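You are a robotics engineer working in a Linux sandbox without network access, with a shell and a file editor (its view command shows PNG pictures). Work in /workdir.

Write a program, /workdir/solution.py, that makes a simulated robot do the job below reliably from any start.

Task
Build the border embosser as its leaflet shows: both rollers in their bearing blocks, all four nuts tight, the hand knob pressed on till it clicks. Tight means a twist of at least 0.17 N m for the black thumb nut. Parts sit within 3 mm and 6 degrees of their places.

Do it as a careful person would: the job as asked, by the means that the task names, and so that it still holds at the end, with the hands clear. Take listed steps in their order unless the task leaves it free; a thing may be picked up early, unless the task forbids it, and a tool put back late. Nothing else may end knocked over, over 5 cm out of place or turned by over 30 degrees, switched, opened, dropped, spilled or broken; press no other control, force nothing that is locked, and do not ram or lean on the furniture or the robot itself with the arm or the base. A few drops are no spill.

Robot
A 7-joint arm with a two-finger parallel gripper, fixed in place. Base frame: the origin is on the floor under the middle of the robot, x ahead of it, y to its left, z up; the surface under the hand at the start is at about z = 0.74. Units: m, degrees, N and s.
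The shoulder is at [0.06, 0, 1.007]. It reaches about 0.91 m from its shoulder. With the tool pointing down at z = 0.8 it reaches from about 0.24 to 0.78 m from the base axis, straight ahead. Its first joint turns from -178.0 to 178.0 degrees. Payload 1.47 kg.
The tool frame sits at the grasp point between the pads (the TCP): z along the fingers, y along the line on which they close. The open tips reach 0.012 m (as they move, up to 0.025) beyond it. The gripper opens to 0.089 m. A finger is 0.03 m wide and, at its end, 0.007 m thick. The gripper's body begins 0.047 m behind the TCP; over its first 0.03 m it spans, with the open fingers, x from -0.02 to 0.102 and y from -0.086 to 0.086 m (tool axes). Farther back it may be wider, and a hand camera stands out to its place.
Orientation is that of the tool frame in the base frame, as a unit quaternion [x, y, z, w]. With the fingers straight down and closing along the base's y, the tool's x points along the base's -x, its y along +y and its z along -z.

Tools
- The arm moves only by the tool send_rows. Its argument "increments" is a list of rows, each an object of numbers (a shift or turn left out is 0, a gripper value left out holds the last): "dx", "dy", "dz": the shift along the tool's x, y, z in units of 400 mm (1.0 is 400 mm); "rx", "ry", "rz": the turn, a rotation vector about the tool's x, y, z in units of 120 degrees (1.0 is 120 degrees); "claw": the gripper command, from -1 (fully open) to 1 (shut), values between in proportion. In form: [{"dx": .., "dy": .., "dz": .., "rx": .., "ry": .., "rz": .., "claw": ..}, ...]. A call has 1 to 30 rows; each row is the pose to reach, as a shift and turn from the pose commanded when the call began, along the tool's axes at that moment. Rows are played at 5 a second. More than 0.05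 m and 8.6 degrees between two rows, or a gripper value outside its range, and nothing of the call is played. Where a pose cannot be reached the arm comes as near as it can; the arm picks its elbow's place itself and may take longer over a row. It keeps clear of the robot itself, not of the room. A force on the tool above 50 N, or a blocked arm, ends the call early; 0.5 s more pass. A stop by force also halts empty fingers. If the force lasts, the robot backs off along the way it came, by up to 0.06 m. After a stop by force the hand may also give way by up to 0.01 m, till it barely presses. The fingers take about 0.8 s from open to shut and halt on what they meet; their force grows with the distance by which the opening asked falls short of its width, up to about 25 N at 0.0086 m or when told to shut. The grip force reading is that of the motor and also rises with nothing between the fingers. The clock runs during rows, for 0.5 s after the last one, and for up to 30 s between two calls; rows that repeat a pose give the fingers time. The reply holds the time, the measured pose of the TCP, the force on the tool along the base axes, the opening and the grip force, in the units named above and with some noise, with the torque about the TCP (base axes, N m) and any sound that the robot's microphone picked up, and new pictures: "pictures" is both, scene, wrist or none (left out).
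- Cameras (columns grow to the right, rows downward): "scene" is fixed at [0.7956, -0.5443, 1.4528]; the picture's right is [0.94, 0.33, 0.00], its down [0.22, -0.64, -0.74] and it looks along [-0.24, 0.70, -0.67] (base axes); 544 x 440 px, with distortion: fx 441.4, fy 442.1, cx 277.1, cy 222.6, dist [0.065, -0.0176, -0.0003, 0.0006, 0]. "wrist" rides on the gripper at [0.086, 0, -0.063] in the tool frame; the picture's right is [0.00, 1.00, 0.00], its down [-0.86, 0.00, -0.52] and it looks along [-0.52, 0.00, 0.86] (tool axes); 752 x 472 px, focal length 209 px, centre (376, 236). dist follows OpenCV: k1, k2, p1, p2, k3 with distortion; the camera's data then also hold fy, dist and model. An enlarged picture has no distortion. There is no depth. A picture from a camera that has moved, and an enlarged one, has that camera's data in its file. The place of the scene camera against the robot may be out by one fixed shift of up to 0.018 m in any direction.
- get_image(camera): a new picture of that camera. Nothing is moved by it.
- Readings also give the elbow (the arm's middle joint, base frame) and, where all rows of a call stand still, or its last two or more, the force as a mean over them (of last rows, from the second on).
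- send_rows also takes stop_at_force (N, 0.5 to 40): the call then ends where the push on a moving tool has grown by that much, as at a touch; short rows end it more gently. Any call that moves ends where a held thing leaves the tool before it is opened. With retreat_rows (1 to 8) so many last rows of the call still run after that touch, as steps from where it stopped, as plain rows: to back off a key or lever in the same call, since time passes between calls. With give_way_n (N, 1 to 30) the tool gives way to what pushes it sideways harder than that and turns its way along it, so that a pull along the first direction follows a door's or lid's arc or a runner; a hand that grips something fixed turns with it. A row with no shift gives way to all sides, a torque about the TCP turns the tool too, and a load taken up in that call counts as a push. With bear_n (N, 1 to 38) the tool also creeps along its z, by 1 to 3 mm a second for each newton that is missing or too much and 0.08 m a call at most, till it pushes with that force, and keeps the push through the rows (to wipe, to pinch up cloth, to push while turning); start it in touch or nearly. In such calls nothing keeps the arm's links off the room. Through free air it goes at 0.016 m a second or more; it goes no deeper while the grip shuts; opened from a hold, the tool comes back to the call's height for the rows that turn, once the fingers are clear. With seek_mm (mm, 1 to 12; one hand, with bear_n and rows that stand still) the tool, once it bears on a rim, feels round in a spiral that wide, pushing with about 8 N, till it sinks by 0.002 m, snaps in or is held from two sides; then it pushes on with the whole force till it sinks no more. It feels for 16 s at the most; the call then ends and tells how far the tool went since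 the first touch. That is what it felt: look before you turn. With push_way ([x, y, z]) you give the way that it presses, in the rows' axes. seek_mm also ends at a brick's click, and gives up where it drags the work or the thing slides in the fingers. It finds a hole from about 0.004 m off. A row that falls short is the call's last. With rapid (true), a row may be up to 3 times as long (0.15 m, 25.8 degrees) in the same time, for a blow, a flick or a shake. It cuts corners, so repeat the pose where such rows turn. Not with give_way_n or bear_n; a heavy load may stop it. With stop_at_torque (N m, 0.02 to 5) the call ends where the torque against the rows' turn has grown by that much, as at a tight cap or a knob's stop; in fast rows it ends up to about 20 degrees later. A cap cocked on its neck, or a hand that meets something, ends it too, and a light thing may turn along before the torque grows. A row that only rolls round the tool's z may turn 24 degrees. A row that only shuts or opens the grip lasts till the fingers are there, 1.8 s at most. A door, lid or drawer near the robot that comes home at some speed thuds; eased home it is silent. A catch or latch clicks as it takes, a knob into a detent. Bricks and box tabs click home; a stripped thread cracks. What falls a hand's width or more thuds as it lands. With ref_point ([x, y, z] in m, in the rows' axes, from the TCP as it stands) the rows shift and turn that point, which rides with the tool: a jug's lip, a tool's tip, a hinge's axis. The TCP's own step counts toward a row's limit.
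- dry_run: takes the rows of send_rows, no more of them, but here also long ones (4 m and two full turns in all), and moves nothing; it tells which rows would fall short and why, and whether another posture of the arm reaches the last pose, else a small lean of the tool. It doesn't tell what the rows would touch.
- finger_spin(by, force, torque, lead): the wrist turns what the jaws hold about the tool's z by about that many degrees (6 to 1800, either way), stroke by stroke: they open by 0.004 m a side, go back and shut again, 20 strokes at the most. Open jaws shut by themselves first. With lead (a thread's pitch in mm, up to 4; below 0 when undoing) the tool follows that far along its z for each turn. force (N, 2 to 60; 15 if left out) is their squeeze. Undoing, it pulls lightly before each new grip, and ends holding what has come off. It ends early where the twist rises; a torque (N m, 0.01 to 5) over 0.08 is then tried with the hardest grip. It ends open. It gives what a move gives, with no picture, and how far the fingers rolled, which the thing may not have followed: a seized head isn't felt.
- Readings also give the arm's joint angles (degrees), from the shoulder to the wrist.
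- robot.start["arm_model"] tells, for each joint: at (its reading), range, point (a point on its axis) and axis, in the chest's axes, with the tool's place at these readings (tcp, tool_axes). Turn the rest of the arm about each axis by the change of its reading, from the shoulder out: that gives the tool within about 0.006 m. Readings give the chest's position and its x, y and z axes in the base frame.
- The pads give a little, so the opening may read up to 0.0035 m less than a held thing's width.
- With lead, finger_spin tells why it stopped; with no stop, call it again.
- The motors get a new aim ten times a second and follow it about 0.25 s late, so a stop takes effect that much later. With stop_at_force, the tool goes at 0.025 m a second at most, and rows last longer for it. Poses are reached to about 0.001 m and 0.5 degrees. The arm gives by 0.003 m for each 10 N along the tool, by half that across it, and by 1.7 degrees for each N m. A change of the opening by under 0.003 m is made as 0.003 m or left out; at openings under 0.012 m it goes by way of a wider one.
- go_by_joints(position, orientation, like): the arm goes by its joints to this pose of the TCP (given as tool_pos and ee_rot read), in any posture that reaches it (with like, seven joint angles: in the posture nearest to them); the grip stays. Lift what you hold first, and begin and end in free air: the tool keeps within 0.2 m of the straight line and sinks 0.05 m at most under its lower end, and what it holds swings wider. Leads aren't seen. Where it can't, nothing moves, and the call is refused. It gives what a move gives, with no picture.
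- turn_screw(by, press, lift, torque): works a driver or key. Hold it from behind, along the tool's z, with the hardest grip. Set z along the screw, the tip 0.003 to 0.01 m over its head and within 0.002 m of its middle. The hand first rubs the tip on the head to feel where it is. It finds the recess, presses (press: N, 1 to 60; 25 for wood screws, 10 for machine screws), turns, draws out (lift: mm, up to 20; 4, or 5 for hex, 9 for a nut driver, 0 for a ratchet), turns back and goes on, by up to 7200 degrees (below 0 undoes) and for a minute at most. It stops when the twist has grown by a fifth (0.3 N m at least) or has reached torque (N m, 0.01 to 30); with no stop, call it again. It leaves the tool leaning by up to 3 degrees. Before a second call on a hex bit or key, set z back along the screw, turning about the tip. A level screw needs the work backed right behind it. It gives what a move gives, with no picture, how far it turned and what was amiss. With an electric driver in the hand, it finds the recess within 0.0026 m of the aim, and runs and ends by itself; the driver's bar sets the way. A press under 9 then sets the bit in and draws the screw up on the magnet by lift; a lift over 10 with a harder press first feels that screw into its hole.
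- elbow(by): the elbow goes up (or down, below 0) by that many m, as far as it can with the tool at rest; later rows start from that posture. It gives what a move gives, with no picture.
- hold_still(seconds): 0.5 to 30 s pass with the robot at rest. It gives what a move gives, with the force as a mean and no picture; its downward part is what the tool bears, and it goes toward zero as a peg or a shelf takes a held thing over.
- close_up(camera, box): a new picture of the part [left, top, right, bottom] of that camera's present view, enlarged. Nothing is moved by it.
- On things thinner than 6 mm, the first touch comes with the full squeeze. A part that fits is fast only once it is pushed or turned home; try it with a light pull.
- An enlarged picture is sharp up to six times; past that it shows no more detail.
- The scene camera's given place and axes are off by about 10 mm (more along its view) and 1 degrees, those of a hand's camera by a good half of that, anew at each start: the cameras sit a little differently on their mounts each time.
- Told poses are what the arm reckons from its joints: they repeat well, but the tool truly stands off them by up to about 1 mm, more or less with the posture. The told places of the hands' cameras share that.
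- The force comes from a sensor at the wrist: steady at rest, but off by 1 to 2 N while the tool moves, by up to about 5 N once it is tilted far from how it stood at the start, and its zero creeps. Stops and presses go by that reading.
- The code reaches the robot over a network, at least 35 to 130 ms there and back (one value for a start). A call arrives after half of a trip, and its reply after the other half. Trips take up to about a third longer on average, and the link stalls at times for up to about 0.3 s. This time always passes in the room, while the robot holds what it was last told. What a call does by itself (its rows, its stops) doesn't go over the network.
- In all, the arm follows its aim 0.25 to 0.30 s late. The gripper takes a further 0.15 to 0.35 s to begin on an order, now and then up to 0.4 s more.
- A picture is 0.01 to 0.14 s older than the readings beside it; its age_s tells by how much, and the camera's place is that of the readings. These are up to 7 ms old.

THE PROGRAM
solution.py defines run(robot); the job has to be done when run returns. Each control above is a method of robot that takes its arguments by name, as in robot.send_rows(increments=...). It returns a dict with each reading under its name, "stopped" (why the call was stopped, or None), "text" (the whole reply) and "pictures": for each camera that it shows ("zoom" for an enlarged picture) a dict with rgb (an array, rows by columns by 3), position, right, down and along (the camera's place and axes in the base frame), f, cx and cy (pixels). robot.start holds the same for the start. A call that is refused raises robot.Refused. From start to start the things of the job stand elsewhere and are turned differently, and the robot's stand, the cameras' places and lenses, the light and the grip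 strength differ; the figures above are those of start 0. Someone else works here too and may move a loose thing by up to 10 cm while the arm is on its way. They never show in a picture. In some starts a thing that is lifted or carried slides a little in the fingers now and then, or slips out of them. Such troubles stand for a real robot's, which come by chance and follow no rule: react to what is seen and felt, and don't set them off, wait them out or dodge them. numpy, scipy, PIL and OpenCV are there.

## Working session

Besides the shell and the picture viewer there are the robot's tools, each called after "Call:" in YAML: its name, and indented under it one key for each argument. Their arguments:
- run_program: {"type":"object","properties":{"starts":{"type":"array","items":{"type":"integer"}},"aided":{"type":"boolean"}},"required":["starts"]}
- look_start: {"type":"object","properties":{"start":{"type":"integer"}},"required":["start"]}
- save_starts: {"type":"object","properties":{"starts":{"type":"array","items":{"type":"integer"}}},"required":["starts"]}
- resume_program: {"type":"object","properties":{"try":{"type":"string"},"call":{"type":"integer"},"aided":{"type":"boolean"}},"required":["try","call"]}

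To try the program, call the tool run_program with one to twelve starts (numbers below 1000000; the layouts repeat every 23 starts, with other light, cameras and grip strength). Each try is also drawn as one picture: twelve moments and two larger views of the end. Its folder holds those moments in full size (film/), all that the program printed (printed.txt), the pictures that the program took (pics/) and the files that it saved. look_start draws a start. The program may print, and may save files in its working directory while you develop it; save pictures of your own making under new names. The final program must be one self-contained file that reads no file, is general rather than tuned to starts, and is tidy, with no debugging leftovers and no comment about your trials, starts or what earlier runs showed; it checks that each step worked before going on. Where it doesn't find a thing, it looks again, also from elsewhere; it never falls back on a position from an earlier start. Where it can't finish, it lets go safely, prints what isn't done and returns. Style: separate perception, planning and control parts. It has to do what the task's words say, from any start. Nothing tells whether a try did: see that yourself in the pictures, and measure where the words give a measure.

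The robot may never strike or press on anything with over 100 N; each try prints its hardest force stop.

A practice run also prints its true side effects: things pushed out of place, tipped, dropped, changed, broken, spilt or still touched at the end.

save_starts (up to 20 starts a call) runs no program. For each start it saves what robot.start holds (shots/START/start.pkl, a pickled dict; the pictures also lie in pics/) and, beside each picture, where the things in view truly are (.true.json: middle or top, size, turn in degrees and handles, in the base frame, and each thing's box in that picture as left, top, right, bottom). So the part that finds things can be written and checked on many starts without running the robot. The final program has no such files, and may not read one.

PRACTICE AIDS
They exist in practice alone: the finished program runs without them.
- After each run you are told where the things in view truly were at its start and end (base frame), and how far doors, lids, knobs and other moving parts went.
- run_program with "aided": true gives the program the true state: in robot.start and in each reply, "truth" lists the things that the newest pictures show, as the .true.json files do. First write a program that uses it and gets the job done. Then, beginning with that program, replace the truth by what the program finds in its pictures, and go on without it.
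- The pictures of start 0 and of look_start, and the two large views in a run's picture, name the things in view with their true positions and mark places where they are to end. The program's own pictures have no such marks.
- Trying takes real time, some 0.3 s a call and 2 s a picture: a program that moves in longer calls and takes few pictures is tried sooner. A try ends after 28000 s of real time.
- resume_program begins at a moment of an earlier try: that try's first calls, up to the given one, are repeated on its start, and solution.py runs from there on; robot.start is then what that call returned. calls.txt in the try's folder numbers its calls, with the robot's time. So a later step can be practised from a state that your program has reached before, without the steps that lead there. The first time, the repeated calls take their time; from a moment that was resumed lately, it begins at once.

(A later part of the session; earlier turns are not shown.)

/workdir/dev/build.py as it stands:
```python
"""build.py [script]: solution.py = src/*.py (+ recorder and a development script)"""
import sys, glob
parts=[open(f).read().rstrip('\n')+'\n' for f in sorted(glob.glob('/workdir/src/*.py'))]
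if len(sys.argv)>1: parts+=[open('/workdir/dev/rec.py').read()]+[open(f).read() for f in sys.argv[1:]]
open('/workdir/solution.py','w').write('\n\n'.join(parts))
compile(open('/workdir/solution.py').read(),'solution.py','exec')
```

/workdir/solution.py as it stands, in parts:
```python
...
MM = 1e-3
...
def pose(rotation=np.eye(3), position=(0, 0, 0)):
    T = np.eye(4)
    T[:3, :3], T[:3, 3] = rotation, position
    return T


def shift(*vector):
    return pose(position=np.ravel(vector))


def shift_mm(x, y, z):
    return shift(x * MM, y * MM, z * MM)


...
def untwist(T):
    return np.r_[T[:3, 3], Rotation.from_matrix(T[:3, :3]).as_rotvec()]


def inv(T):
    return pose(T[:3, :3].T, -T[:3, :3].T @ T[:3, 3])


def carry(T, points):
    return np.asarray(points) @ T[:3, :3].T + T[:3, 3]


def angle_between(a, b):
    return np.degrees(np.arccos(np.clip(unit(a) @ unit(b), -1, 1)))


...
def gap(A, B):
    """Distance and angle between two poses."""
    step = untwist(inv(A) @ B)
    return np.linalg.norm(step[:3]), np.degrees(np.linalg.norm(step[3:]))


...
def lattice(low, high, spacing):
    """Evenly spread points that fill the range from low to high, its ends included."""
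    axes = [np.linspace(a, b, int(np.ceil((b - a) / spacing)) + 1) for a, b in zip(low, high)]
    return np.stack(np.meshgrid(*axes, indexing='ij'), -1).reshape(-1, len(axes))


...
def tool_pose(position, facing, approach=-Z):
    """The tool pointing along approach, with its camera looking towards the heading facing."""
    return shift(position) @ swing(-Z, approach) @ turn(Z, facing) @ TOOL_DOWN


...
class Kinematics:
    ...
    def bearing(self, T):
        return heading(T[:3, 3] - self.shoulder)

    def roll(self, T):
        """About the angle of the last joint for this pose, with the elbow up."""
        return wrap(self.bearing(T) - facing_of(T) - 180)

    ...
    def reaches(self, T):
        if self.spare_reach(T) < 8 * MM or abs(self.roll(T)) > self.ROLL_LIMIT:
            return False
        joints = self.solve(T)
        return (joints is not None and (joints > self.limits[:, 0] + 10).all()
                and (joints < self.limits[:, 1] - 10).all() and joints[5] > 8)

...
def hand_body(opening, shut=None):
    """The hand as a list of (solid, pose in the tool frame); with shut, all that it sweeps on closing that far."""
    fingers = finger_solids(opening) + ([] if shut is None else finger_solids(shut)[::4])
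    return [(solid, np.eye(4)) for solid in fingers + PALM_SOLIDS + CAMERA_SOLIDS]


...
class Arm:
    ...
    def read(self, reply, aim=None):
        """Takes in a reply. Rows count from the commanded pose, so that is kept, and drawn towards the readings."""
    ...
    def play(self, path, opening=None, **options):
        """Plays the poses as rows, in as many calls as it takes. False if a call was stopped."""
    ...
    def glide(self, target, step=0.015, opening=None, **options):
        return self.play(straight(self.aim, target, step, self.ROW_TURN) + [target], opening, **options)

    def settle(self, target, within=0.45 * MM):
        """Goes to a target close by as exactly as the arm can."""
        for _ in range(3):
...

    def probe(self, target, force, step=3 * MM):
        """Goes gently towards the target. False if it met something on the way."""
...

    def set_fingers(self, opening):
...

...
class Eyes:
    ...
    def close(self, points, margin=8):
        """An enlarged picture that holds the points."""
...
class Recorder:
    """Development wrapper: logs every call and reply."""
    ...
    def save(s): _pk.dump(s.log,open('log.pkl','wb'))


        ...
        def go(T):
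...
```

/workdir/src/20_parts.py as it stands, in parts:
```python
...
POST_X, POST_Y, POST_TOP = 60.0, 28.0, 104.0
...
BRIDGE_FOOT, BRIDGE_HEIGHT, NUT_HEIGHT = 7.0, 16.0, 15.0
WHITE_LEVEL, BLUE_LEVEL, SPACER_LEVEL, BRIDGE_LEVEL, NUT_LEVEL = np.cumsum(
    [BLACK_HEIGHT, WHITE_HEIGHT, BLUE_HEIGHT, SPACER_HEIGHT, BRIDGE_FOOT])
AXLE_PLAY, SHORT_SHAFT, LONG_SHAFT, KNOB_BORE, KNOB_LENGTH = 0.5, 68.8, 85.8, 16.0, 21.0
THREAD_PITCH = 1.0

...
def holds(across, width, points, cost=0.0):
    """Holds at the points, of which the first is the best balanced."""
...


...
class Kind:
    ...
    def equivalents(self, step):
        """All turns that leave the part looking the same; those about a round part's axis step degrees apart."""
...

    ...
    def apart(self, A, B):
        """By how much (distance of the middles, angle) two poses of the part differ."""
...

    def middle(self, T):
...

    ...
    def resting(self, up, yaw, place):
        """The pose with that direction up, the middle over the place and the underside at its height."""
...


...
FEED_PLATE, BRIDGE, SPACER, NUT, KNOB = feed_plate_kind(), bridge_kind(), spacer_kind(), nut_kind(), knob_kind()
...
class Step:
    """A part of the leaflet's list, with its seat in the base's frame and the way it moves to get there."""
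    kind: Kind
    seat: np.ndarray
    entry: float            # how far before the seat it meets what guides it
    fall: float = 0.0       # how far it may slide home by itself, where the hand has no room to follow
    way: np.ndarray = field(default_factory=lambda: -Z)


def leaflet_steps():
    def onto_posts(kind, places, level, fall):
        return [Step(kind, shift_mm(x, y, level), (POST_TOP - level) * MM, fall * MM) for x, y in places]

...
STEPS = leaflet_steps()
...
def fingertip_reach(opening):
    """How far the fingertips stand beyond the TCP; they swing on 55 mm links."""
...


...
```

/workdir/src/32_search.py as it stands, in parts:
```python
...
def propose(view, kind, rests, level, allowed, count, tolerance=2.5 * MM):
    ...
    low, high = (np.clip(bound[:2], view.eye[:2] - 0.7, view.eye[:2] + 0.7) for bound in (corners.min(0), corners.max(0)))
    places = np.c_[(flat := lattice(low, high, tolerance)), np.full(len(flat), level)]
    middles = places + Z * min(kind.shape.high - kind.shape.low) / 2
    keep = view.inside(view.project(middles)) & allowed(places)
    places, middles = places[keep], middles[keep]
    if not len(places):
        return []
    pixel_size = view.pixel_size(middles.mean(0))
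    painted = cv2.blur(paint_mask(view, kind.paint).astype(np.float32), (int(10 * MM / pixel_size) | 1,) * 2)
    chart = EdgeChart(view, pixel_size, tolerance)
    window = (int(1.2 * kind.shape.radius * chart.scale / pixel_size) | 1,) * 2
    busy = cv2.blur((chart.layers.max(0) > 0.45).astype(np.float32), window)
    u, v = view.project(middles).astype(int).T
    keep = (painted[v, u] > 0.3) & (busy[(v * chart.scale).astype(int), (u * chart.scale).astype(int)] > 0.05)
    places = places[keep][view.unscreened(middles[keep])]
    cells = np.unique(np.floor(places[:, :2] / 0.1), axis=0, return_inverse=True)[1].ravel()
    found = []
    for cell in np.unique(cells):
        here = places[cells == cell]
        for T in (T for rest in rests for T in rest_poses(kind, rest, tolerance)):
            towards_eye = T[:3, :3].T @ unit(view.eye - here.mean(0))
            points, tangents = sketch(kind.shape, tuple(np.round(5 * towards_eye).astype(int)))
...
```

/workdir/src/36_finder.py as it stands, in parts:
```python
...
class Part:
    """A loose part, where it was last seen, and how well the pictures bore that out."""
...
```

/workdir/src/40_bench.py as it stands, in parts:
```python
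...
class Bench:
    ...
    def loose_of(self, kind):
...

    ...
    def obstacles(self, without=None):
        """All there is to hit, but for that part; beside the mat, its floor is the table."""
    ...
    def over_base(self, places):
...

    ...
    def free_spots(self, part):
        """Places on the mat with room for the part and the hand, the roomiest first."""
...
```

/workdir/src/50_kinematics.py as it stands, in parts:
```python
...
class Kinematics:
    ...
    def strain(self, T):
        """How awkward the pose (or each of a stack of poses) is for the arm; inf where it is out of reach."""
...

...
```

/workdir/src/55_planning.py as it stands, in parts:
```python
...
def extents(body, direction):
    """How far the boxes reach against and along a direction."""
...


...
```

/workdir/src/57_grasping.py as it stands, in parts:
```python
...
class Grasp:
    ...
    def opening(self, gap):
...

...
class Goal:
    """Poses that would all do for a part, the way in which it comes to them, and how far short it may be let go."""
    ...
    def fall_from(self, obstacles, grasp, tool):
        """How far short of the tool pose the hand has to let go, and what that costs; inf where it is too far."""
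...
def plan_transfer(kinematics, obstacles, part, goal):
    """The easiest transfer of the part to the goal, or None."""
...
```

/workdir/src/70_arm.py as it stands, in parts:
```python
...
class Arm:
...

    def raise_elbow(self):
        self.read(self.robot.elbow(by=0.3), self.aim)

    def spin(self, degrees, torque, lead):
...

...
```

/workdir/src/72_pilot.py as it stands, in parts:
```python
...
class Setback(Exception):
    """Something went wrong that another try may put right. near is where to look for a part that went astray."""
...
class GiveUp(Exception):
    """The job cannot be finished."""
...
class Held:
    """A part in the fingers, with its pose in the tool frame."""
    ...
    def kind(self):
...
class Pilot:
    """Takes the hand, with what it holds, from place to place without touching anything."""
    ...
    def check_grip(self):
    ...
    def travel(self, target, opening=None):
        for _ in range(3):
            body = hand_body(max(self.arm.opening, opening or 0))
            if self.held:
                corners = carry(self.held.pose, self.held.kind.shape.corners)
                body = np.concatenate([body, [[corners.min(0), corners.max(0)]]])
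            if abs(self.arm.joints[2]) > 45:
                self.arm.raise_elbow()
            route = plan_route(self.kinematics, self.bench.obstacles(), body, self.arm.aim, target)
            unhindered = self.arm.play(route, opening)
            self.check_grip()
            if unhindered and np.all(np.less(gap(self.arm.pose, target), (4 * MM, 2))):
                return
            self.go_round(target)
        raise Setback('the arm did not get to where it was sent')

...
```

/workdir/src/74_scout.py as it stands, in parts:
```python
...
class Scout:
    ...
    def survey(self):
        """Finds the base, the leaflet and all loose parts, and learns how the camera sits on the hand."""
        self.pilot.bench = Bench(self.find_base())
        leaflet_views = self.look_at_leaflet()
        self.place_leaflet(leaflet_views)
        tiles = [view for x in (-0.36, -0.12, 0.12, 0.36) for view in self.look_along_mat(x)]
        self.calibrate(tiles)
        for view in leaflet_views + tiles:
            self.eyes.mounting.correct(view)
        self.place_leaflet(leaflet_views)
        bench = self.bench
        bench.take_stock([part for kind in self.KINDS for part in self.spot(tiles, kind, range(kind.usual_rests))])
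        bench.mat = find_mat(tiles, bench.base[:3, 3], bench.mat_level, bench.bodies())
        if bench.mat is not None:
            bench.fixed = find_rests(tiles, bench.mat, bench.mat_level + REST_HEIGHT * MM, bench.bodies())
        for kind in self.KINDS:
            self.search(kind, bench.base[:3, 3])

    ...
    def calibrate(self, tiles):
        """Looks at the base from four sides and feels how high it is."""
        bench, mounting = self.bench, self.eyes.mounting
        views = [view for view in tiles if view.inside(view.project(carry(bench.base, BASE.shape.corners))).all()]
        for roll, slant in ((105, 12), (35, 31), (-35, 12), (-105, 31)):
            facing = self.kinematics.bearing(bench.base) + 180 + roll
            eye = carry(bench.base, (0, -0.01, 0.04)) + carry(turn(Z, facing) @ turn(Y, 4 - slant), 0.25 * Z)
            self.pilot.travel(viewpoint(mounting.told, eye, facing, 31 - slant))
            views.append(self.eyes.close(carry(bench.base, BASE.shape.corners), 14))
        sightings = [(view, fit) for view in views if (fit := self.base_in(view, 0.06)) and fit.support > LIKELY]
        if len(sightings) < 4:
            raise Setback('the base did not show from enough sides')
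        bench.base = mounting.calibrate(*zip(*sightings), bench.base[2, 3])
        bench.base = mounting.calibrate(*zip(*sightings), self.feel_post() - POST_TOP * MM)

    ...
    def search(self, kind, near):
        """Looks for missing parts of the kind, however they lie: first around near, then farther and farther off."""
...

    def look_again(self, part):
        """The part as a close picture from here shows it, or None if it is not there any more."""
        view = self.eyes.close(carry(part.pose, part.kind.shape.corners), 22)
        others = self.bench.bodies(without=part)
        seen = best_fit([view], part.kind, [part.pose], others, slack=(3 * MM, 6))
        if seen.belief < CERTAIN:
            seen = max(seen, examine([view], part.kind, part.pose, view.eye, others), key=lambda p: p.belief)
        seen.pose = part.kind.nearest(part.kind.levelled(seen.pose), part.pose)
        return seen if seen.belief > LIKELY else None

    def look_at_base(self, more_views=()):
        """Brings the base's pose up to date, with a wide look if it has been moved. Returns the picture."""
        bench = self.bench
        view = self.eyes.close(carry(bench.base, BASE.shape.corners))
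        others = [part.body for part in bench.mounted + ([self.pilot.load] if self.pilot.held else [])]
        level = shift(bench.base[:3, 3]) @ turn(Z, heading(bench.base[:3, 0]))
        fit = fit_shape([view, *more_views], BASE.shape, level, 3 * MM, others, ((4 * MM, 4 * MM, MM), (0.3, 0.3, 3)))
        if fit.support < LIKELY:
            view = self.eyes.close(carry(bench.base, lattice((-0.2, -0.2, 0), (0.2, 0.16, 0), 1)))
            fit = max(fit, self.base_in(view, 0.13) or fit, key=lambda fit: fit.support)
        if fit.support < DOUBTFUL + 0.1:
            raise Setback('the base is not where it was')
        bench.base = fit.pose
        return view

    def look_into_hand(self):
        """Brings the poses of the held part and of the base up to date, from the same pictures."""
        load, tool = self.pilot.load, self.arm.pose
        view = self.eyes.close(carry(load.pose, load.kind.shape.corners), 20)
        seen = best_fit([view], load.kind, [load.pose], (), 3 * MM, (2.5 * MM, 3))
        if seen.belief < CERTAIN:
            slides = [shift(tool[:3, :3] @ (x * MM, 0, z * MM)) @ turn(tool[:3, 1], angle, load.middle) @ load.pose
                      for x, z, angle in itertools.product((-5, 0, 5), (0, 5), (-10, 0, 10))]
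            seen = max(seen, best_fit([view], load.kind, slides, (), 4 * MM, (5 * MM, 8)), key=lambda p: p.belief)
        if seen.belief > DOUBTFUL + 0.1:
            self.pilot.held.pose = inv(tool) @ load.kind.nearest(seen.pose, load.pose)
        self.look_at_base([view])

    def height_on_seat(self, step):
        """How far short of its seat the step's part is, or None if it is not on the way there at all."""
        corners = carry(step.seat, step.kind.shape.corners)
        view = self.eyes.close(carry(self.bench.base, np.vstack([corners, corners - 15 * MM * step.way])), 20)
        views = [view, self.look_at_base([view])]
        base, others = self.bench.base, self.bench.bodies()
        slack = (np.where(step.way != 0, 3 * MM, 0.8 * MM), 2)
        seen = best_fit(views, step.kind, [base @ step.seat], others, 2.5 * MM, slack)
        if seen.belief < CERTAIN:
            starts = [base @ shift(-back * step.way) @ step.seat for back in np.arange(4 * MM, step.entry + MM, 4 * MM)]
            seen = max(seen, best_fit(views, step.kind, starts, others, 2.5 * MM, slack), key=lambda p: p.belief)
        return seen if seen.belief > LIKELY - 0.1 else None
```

```bash
cd /workdir; python3 - <<'E'
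p='src/32_search.py'; s=open(p).read()
s=s.replace("(int(10 * MM / pixel_size) | 1,) * 2)","(int(12 * MM / pixel_size) | 1,) * 2)").replace("painted[v, u] > 0.3","painted[v, u] > 0.45")
open(p,'w').write(s)
p='src/74_scout.py'; s=open(p).read()
s=s.replace('''    def height_on_seat(self, step):
        """How far short of its seat the step's part is, or None if it is not on the way there at all."""''','''    def look_at_seat(self, step):
        """The step's part as it sits on its seat or on the way there, or None if it does not show there."""''')
open(p,'w').write(s)
p='src/20_parts.py'; s=open(p).read()
s=s.replace('''    way: np.ndarray = field(default_factory=lambda: -Z)
''','''    way: np.ndarray = field(default_factory=lambda: -Z)

    def short_of_seat(self, T):
        """How far a part at T, in the base's frame, still has to go."""
        return (self.kind.middle(self.seat) - self.kind.middle(T)) @ self.way
''')
s=s.replace("THREAD_PITCH = 1.0","THREAD_PITCH, THREAD_TRAVEL = 1.0, 5.8")
open(p,'w').write(s)
E
cat > src/76_fitter.py <<'E'
# ======================================================================================
# Control, part 4: picking, placing, screwing and pressing
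# ======================================================================================
class Fitter:
    TOUCH, PUSH = 4.0, 8.0
    NUT_TORQUE = 0.22

    def __init__(self, pilot, scout):
        self.pilot, self.scout, self.arm, self.kinematics = pilot, scout, pilot.arm, pilot.kinematics

    @property
    def bench(self):
        return self.pilot.bench

    def plan(self, part, goal):
        return plan_transfer(self.kinematics, self.bench.obstacles(part), part, goal)

    def take(self, part, goal, transfer):
        """Picks the part up for the goal. Returns the transfer that was used in the end."""
        transfer = self.hover_over(part, goal, transfer)
        grasp, tool = transfer.grasp, transfer.start @ transfer.grasp.tool
        stand_off = tool @ shift(-STAND_OFF * Z)
        self.arm.glide(stand_off)
        if not self.arm.probe(tool, self.TOUCH, 6 * MM):
            self.arm.glide(self.arm.pose @ shift(-MM * Z))
            if gap(self.arm.pose, tool)[0] > 4 * MM:
                tips = lattice((-0.015, -0.5, 1), (0.015, 0.5, 1), 1) * (1, transfer.opening + 7 * MM, fingertip_reach(grasp.width))
                self.bench.fixed = np.vstack([self.bench.fixed, carry(self.arm.pose, tips + 2 * MM * Z)])
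                self.arm.glide(stand_off)
                raise Setback(f'the fingers met something beside the {part.kind.name}')
        self.arm.set_fingers(0)
        self.bench.loose.remove(part)
        if not -4 * MM < self.arm.opening - grasp.width < 2.5 * MM:
            self.arm.set_fingers(transfer.opening)
            self.arm.glide(stand_off)
            raise Setback(f'the fingers did not close on the {part.kind.name}', part.middle)
        self.pilot.held = Held(grasp, inv(grasp.tool))
        self.arm.probe(shift_mm(0, 0, 15) @ self.arm.pose, 15, 5 * MM)
        self.pilot.check_grip()
        return transfer

    def hover_over(self, part, goal, transfer):
        """Brings the open hand close to the part, till a look from there agrees with the plan."""
        for _ in range(3):
            self.pilot.travel(transfer.start @ transfer.grasp.tool @ shift(-STAND_OFF * Z), transfer.opening)
            seen = self.scout.look_again(part)
            if seen is None:
                self.bench.loose.remove(part)
                raise Setback(f'the {part.kind.name} is not where it was', part.middle)
            moved = part.kind.apart(seen.pose, part.pose)
            transfer.start, part.pose = seen.pose @ inv(part.pose) @ transfer.start, seen.pose
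            if np.all(np.less(moved, (3.5 * MM, 6))) and self.kinematics.reaches(transfer.start @ transfer.grasp.tool):
                return transfer
            transfer = self.plan(part, goal)
            if transfer is None:
                break
        raise Setback(f'no good hold on the {part.kind.name}')

    def insert(self, step, seat):
        """Brings the held part onto its guides and along them, as far as the hand can follow."""
        def tool_at(short):
            return self.bench.base @ shift(-short * step.way) @ seat @ inv(self.pilot.held.pose)

        def short():
            self.pilot.check_grip()
            return step.short_of_seat(inv(self.bench.base) @ self.pilot.load.pose)

        def lookout():
            T = tool_at(step.entry + 3 * MM)
            bottom = step.kind.bottom(T @ self.pilot.held.pose) - self.bench.base[2, 3]
            return shift(0, 0, (POST_TOP + 8) * MM - bottom) @ T

        def slide(to):
            return (self.arm.probe(tool_at(max(to, min(short(), step.entry) - 4 * MM)), self.TOUCH, 1.5 * MM)
                    and self.arm.probe(tool_at(to), self.TOUCH + 1, 8 * MM))

        for _ in range(4):
            self.pilot.travel(lookout())
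            self.scout.look_into_hand()
            if gap(self.arm.pose, lookout())[0] > 8 * MM:
                continue
            goal = Goal([], self.bench.base[:3, :3] @ step.way, step.fall + 3 * MM)
            end = goal.fall_from(self.bench.obstacles(), self.pilot.held.grasp, tool_at(0))[0]
            if end == np.inf or not self.kinematics.reaches(tool_at(end)):
                raise Setback(f'the {step.kind.name} sits badly in the fingers')
            end = max(end, (THREAD_TRAVEL + 1.5) * MM) if step.kind is NUT else end
            self.arm.glide(lookout())
            self.arm.probe(tool_at(step.entry + 3 * MM), self.TOUCH, 8 * MM)
            if short() < step.entry + 5 * MM:
                self.arm.settle(tool_at(step.entry + 3 * MM))
                if not slide(end - 0.7 * MM) and short() > end + 2.5 * MM:
                    self.feel_for_hole(goal.way)
                if short() < end + 2.5 * MM:
                    return
            self.arm.probe(shift(-goal.way * max(step.entry + 4 * MM - short(), 0)) @ self.arm.pose, 15, 5 * MM)
            self.pilot.check_grip()
        raise Setback(f'the {step.kind.name} would not go in')

    def feel_for_hole(self, way):
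        self.arm.play([self.arm.aim] * 5, bear_n=self.PUSH, seek_mm=3, push_way=(self.arm.aim[:3, :3].T @ way).tolist())

    def press_till_click(self, step):
        way = self.bench.base[:3, :3] @ step.way
        for force in (self.TOUCH, self.TOUCH, self.PUSH, self.PUSH, 1.5 * self.PUSH, 2 * self.PUSH):
            if 'snap' in self.arm.heard:
                return
            self.arm.probe(shift(1.5 * MM * way) @ self.arm.aim, force, MM)
            self.pilot.check_grip()
        if 'snap' not in self.arm.heard:
            self.arm.probe(shift(-way * (step.entry + 10 * MM)) @ self.arm.pose, self.PUSH, 4 * MM)
            raise Setback(f'the {step.kind.name} did not click')

    def let_go(self, way):
        """Opens the fingers a little and draws them back against the way in which they came."""
        self.arm.set_fingers(self.pilot.held.grasp.opening(RELEASE_GAP))
        self.pilot.held = None
        self.arm.glide(shift(-way * 20 * MM) @ self.arm.pose)

    def rise_over_posts(self):
        lowest = self.arm.pose[2, 3] + extents(hand_body(self.arm.opening), self.arm.pose[2, :3])[0]
        height = self.bench.base[2, 3] + (POST_TOP + 35) * MM
        self.arm.glide(shift(0, 0, max(0.0, height - lowest)) @ self.arm.pose, 0.02)

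    def tighten(self, step, short):
        """Screws down the nut that sits that far short of its seat, till the twist is reached."""
        def tool_at(height):
            tips = carry(self.bench.base, np.r_[step.seat[:2, 3], (BRIDGE_LEVEL + BRIDGE_HEIGHT + 1.5) * MM + height])
            facing = self.kinematics.bearing(shift(tips)) + 180
            return tool_pose(tips, facing, -self.bench.base[:3, 2]) @ shift(-fingertip_reach(width) * Z)

        width = NUT.holds[0].width
        self.pilot.travel(tool_at(short + 20 * MM), width + 10 * MM)
        for _ in range(8):
            self.arm.glide(pose(self.arm.aim[:3, :3], tool_at(short)[:3, 3]), 8 * MM, width + 10 * MM)
            advance = np.clip(short, 0.05 * MM, 2 * THREAD_PITCH * MM)
            self.arm.spin(720, self.NUT_TORQUE, advance / MM / 2)
            if 'rose to the torque' in str(self.arm.stopped):
                return
            if self.arm.stopped:
                break
            short = max(0.0, short - advance)
        raise Setback('the thumb nut did not get tight', carry(self.bench.base, step.seat[:3, 3]))

    def lay_goal(self, part, rests):
        """A goal that has the part lying on a free spot of the mat, on one of the rests, or None."""
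        spots = self.bench.free_spots(part)
        if not len(spots):
            return None
        turns = part.kind.equivalents(30)
        poses = [part.kind.resting(up, yaw, spots[0]) @ E for up in rests for yaw in range(0, 360, 30) for E in turns]
        return Goal(poses, -Z, 12 * MM)

    def lay_down(self, end):
        """Sets the held part down at that pose, or as near as the hand gets."""
        tool = end @ inv(self.pilot.held.pose)
        fall = Goal([], -Z, 0.1).fall_from(self.bench.obstacles(), self.pilot.held.grasp, tool)[0]
        self.pilot.travel(shift(0, 0, min(fall, 0.1) + 12 * MM) @ tool)
        self.arm.probe(shift(0, 0, min(fall, 0.1) - MM) @ tool, self.TOUCH)
        self.pilot.check_grip()
        self.bench.loose.append(Part(self.pilot.held.kind, end, LIKELY))
        self.let_go(-Z)
E
cat > src/90_job.py <<'E'
# ======================================================================================
# The job
# ======================================================================================
class Job:
    TRIES = 8

    def __init__(self, robot):
        self.troubles = (Setback, robot.Refused)
        self.pilot = Pilot(robot)
        self.scout = Scout(self.pilot)
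        self.fitter = Fitter(self.pilot, self.scout)

    @property
    def bench(self):
        return self.pilot.bench

    def persist(self, action, *arguments):
        for _ in range(self.TRIES):
            try:
                return action(*arguments)
            except self.troubles as trouble:
                print(f'Trying again: {trouble}.')
                self.astray = getattr(trouble, 'near', None)
                last = trouble
        raise GiveUp(str(last))

    def build(self):
        self.astray = None
        self.persist(self.scout.survey)
        for step in STEPS:
            self.persist(self.carry_out, step)

    def carry_out(self, step):
        self.recover(step)
        self.mount(step)
        self.confirm(step)

    def recover(self, step):
        if self.pilot.held:
            self.put_aside()
        near, self.astray = self.astray, None
        self.scout.search(step.kind, self.bench.base[:3, 3] if near is None else near)

    def put_aside(self):
        load = self.pilot.load
        up = max(load.kind.rests, key=lambda up: load.pose[2, :3] @ up)
        goal = self.fitter.lay_goal(load, [up])
        if goal is None:
            raise GiveUp('there is no free spot on the mat')
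        self.fitter.lay_down(min(goal.poses, key=lambda T: self.pilot.kinematics.strain(T @ inv(self.pilot.held.pose))))

    def mount(self, step):
        bench, fitter = self.bench, self.fitter
        parts = bench.loose_of(step.kind)
        if not parts:
            raise Setback(f'no {step.kind.name} is to be seen')
        parts = [part for part in parts if bench.over_base(part.middle[None])[0]] or parts
        base = bench.base
        goal = Goal([base @ step.seat @ E for E in step.kind.equivalents(15)], base[:3, :3] @ step.way, step.fall)
        plans = [(transfer, part) for part in parts if (transfer := fitter.plan(part, goal))]
        if not plans:
            raise Setback(f'the {step.kind.name} cannot be taken as it lies')
        transfer, part = min(plans, key=lambda plan: plan[0].cost)
        transfer = fitter.take(part, goal, transfer)
        self.pilot.arm.heard = ''
        fitter.insert(step, inv(base) @ transfer.end)
        if step.kind is KNOB:
            fitter.press_till_click(step)
        fitter.let_go(goal.way)

    def confirm(self, step):
        short = self.check_seat(step, (THREAD_TRAVEL + 2.5) * MM if step.kind is NUT else 2.5 * MM)
        if step.kind is NUT:
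            self.fitter.tighten(step, short)
            self.check_seat(step, 2 * MM)
        self.bench.done.append(step)

    def check_seat(self, step, allowed):
        self.fitter.rise_over_posts()
        seen = self.scout.look_at_seat(step)
        if seen is None:
            raise Setback(f'the {step.kind.name} is not on its seat', carry(self.bench.base, step.seat[:3, 3]))
        short = step.short_of_seat(inv(self.bench.base) @ seen.pose)
        if short > allowed:
            self.bench.loose.append(seen)
            raise Setback(f'the {step.kind.name} is {short / MM:.0f} mm short of its seat')
        return max(short, 0.0)


def run(robot):
    job = Job(robot)
    try:
        job.build()
        print('The embosser is built.')
    except GiveUp as reason:
        print(f'Not finished: {reason}.')
E
cat > dev/trace.py <<'E'
import traceback as _tb, os as _os
_real_run=run
def _show(T): e=untwist(T); return '%s %s'%((e[:3]*1000).round(1),np.degrees(e[3:]).round(1))
def _install(r,out):
    def say(*a): out('%4d %6.0f'%(r.n,next(e[2]['time_s'] for e in r.log[::-1] if 'time_s' in e[2])),*a)
    def wrap_(cls,name,before=None,after=None):
        f=getattr(cls,name)
        def g(self,*a,**k):
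            c=before(self,*a,**k) if before else None
            try: o=f(self,*a,**k)
            except Exception as e:
                if not getattr(e,'_said',0): say('!!',name,type(e).__name__,e); e._said=1
                raise
            if after: after(self,o,c,*a,**k)
            return o
        setattr(cls,name,g)
    def rd(s,o,c,reply,aim=None):
        if s.stopped or reply.get('heard'): say('      stop:',str(s.stopped)[:110],'| heard',reply.get('heard'),'F',s.force,'w',s.opening)
    wrap_(Arm,'read',after=rd)
    wrap_(Arm,'spin',after=lambda s,o,c,*a:say('   spin',a,s.reply.get('fingers rolled'),s.reply.get('strokes'),s.joints,s.reply['moment']))
    wrap_(Arm,'raise_elbow',lambda s:say('   elbow',s.joints))
    wrap_(Pilot,'go_round',lambda s,t:say('   go_round',gap(s.arm.pose,t),s.arm.joints))
    wrap_(Scout,'feel_post',after=lambda s,o,c:say('post top',o,s.arm.force,'mount',_show(s.eyes.mounting.error)))
    wrap_(Scout,'survey',after=lambda s,o,c:say('survey',_show(s.eyes.mounting.error),s.bench.base[:3,3],[(p.kind.name[:5],round(float(p.belief),2)) for p in s.bench.loose[-3:]],len(s.bench.loose)))
    wrap_(Bench,'take_stock',after=lambda s,o,c,f:len(f)<15 and say('   stock',[(p.kind.name[:5],round(float(p.belief),2),(carry(inv(s.base),p.middle)*1000).round().tolist(),round(angle_between(p.pose[:3,2],Z))) for p in f[:5]]))
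    wrap_(Scout,'look_again',after=lambda s,o,c,p:say('   look_again',o and ('%.2f'%o.belief,_show(inv(p.pose)@o.pose))))
    wrap_(Scout,'look_at_base',lambda s,*a:s.bench.base,lambda s,o,c,*a:say('      base',_show(inv(c)@s.bench.base),'%.2f'%_last['fit'].support,'z %.1f'%(s.bench.base[2,3]*1000)))
    wrap_(Scout,'look_into_hand',lambda s:s.pilot.held.pose,lambda s,o,c:say('   in hand',_show(s.pilot.held.pose@shift(s.pilot.held.kind.shape.centre)@inv(c@shift(s.pilot.held.kind.shape.centre))),((s.pilot.held.kind.middle(s.pilot.held.pose)-s.pilot.held.kind.middle(c))*1000).round(1),'%.2f'%_last['part'].belief))
    wrap_(Scout,'look_at_seat',after=lambda s,o,c,st:say('   seat',o and ('%.2f'%o.belief,_show(inv(s.bench.base@st.seat)@o.pose))))
    def tk(s,part,goal,t):
        a,b=t.start@t.grasp.tool,t.end@t.grasp.tool
        say('   take',(carry(inv(s.bench.base),part.middle)*1000).round(),'cost %.0f lean %.0f/%.0f roll %.0f/%.0f'%(t.cost,angle_between(a[:3,2],-Z),angle_between(b[:3,2],-Z),s.kinematics.roll(a),s.kinematics.roll(b)),(t.grasp.tool[:3,3]*1000).round())
    wrap_(Fitter,'take',tk,lambda s,o,c,*a:say('   held w %.1f'%(s.arm.opening*1000),s.arm.force))
    wrap_(Fitter,'insert',after=lambda s,o,c,st,seat:say('   inserted',_show(inv(s.bench.base@seat)@s.pilot.load.pose),s.arm.force,s.arm.joints))
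    wrap_(Fitter,'feel_for_hole',lambda s,w:say('   SEEK from',(carry(inv(s.bench.base),s.pilot.load.pose[:3,3])*1000).round(1)),lambda s,o,c,w:say('   SEEK to',(carry(inv(s.bench.base),s.pilot.load.pose[:3,3])*1000).round(1),s.arm.reply['text'][-260:].replace('\n',' ')))
    wrap_(Fitter,'lay_down',lambda s,e:say('   lay_down',(carry(inv(s.bench.base),e[:3,3])*1000).round()))
    def step(s,st):
        say('STEP',STEPS.index(st),st.kind.name)
        b=s.bench; m=s.pilot.eyes.mounting
        if not s.pilot.held: _states[r.n]=dict(base=b.base,mat=b.mat,fixed=b.fixed,board=b.board and (b.board[0].low,b.board[0].high,b.board[1]),loose=[(p.kind.name,p.pose,p.belief) for p in b.loose],done=[STEPS.index(d) for d in b.done],mount=(m.told,m.error,m.offset),white=s.pilot.eyes.white,astray=s.astray,start=r.log[0][2] if not _states else None,pose=s.pilot.arm.pose)
    wrap_(Job,'carry_out',step)
    global fit_shape,best_fit
    def rem(f,key):
        def g(*a,**k): _last[key]=o=f(*a,**k); return o
        return g
    fit_shape,best_fit=rem(fit_shape,'fit'),rem(best_fit,'part')
_last={}; _states={}
def run(robot):
    r=Recorder(robot); f=open('trace.txt','w')
    _install(r,lambda *a:print(*a,file=f,flush=True))
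    try: _real_run(r)
    except Exception: _tb.print_exc(file=f); print(_tb.format_exc()[-600:])
    finally: r.save(); _pk.dump(_states,open('states.pkl','wb')); f.close()
E
python3 dev/build.py dev/trace.py; wc solution.py
```

```text
 2003 11408 99701 solution.py
```

Call:
run_program:
  starts: [5]

```text
start 5: the program ran to its end; ended at 589 s after 380 calls; force stops 0; side effects: none; picture: runs/012_start5/film.png
truly, at the start (base frame, m): black bearing block middle [0.177, 0.501, 0.758], turned -39.0 degrees; black bearing block middle [0.096, 0.55, 0.752], turned -8.0 degrees; white bearing block middle [0.315, 0.527, 0.761], turned -45.0 degrees; white bearing block middle [0.237, 0.449, 0.761], turned -45.0 degrees; blue bearing block middle [0.368, 0.474, 0.754], turned -45.0 degrees; blue bearing block middle [0.267, 0.314, 0.754], turned -65.0 degrees; black rubber roller middle [0.697, 0.159, 0.761], turned -135.0 degrees; gold pattern roller middle [0.653, 0.104, 0.761], turned -136.0 degrees; silver feed plate middle [0.346, 0.182, 0.753], turned -155.0 degrees; cream bridge middle [0.163, 0.375, 0.762], turned -45.0 degrees; red spacer middle [0.648, -0.021, 0.753], turned -150.0 degrees; red spacer middle [0.54, 0.041, 0.753], turned -127.0 degrees; red spacer middle [0.585, -0.052, 0.753], turned 145.0 degrees; red spacer middle [0.673, -0.107, 0.747], turned -118.0 degrees; black thumb nut middle [0.482, 0.077, 0.753], turned 160.0 degrees; black thumb nut middle [0.468, 0.016, 0.753], turned -55.0 degrees
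truly, at the end (base frame, m): black bearing block middle [0.522, 0.267, 0.772], turned -45.0 degrees; black bearing block middle [0.437, 0.352, 0.772], turned -45.0 degrees; white bearing block middle [0.437, 0.352, 0.799], turned -45.0 degrees; white bearing block middle [0.522, 0.268, 0.799], turned -45.0 degrees; blue bearing block middle [0.437, 0.352, 0.823], turned -45.0 degrees; blue bearing block middle [0.521, 0.267, 0.823], turned -45.0 degrees; black rubber roller middle [0.479, 0.31, 0.783], turned 45.0 degrees; gold pattern roller middle [0.485, 0.304, 0.814], turned 45.0 degrees; silver feed plate middle [0.449, 0.279, 0.801], turned 135.0 degrees; cream bridge middle [0.48, 0.309, 0.853], turned 135.0 degrees; red spacer middle [0.417, 0.332, 0.838], turned -99.0 degrees; red spacer middle [0.542, 0.287, 0.838], turned -107.0 degrees; red spacer middle [0.502, 0.247, 0.838], turned -81.0 degrees; black thumb nut middle [0.417, 0.332, 0.865], turned 180.0 degrees; black thumb nut middle [0.468, 0.016, 0.753], turned -55.0 degrees; black thumb nut middle [0.565, 0.34, 0.756], turned -74.0 degrees
Trying again: the thumb nut is not on its seat.
Trying again: the thumb nut is not on its seat.
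Trying again: the thumb nut cannot be taken as it lies.
Trying again: the thumb nut cannot be taken as it lies.
Trying again: the thumb nut cannot be taken as it lies.
Trying again: the thumb nut cannot be taken as it lies.
Trying again: the thumb nut cannot be taken as it lies.
Trying again: the thumb nut cannot be taken as it lies.
Not finished: the thumb nut cannot be taken as it lies.
```

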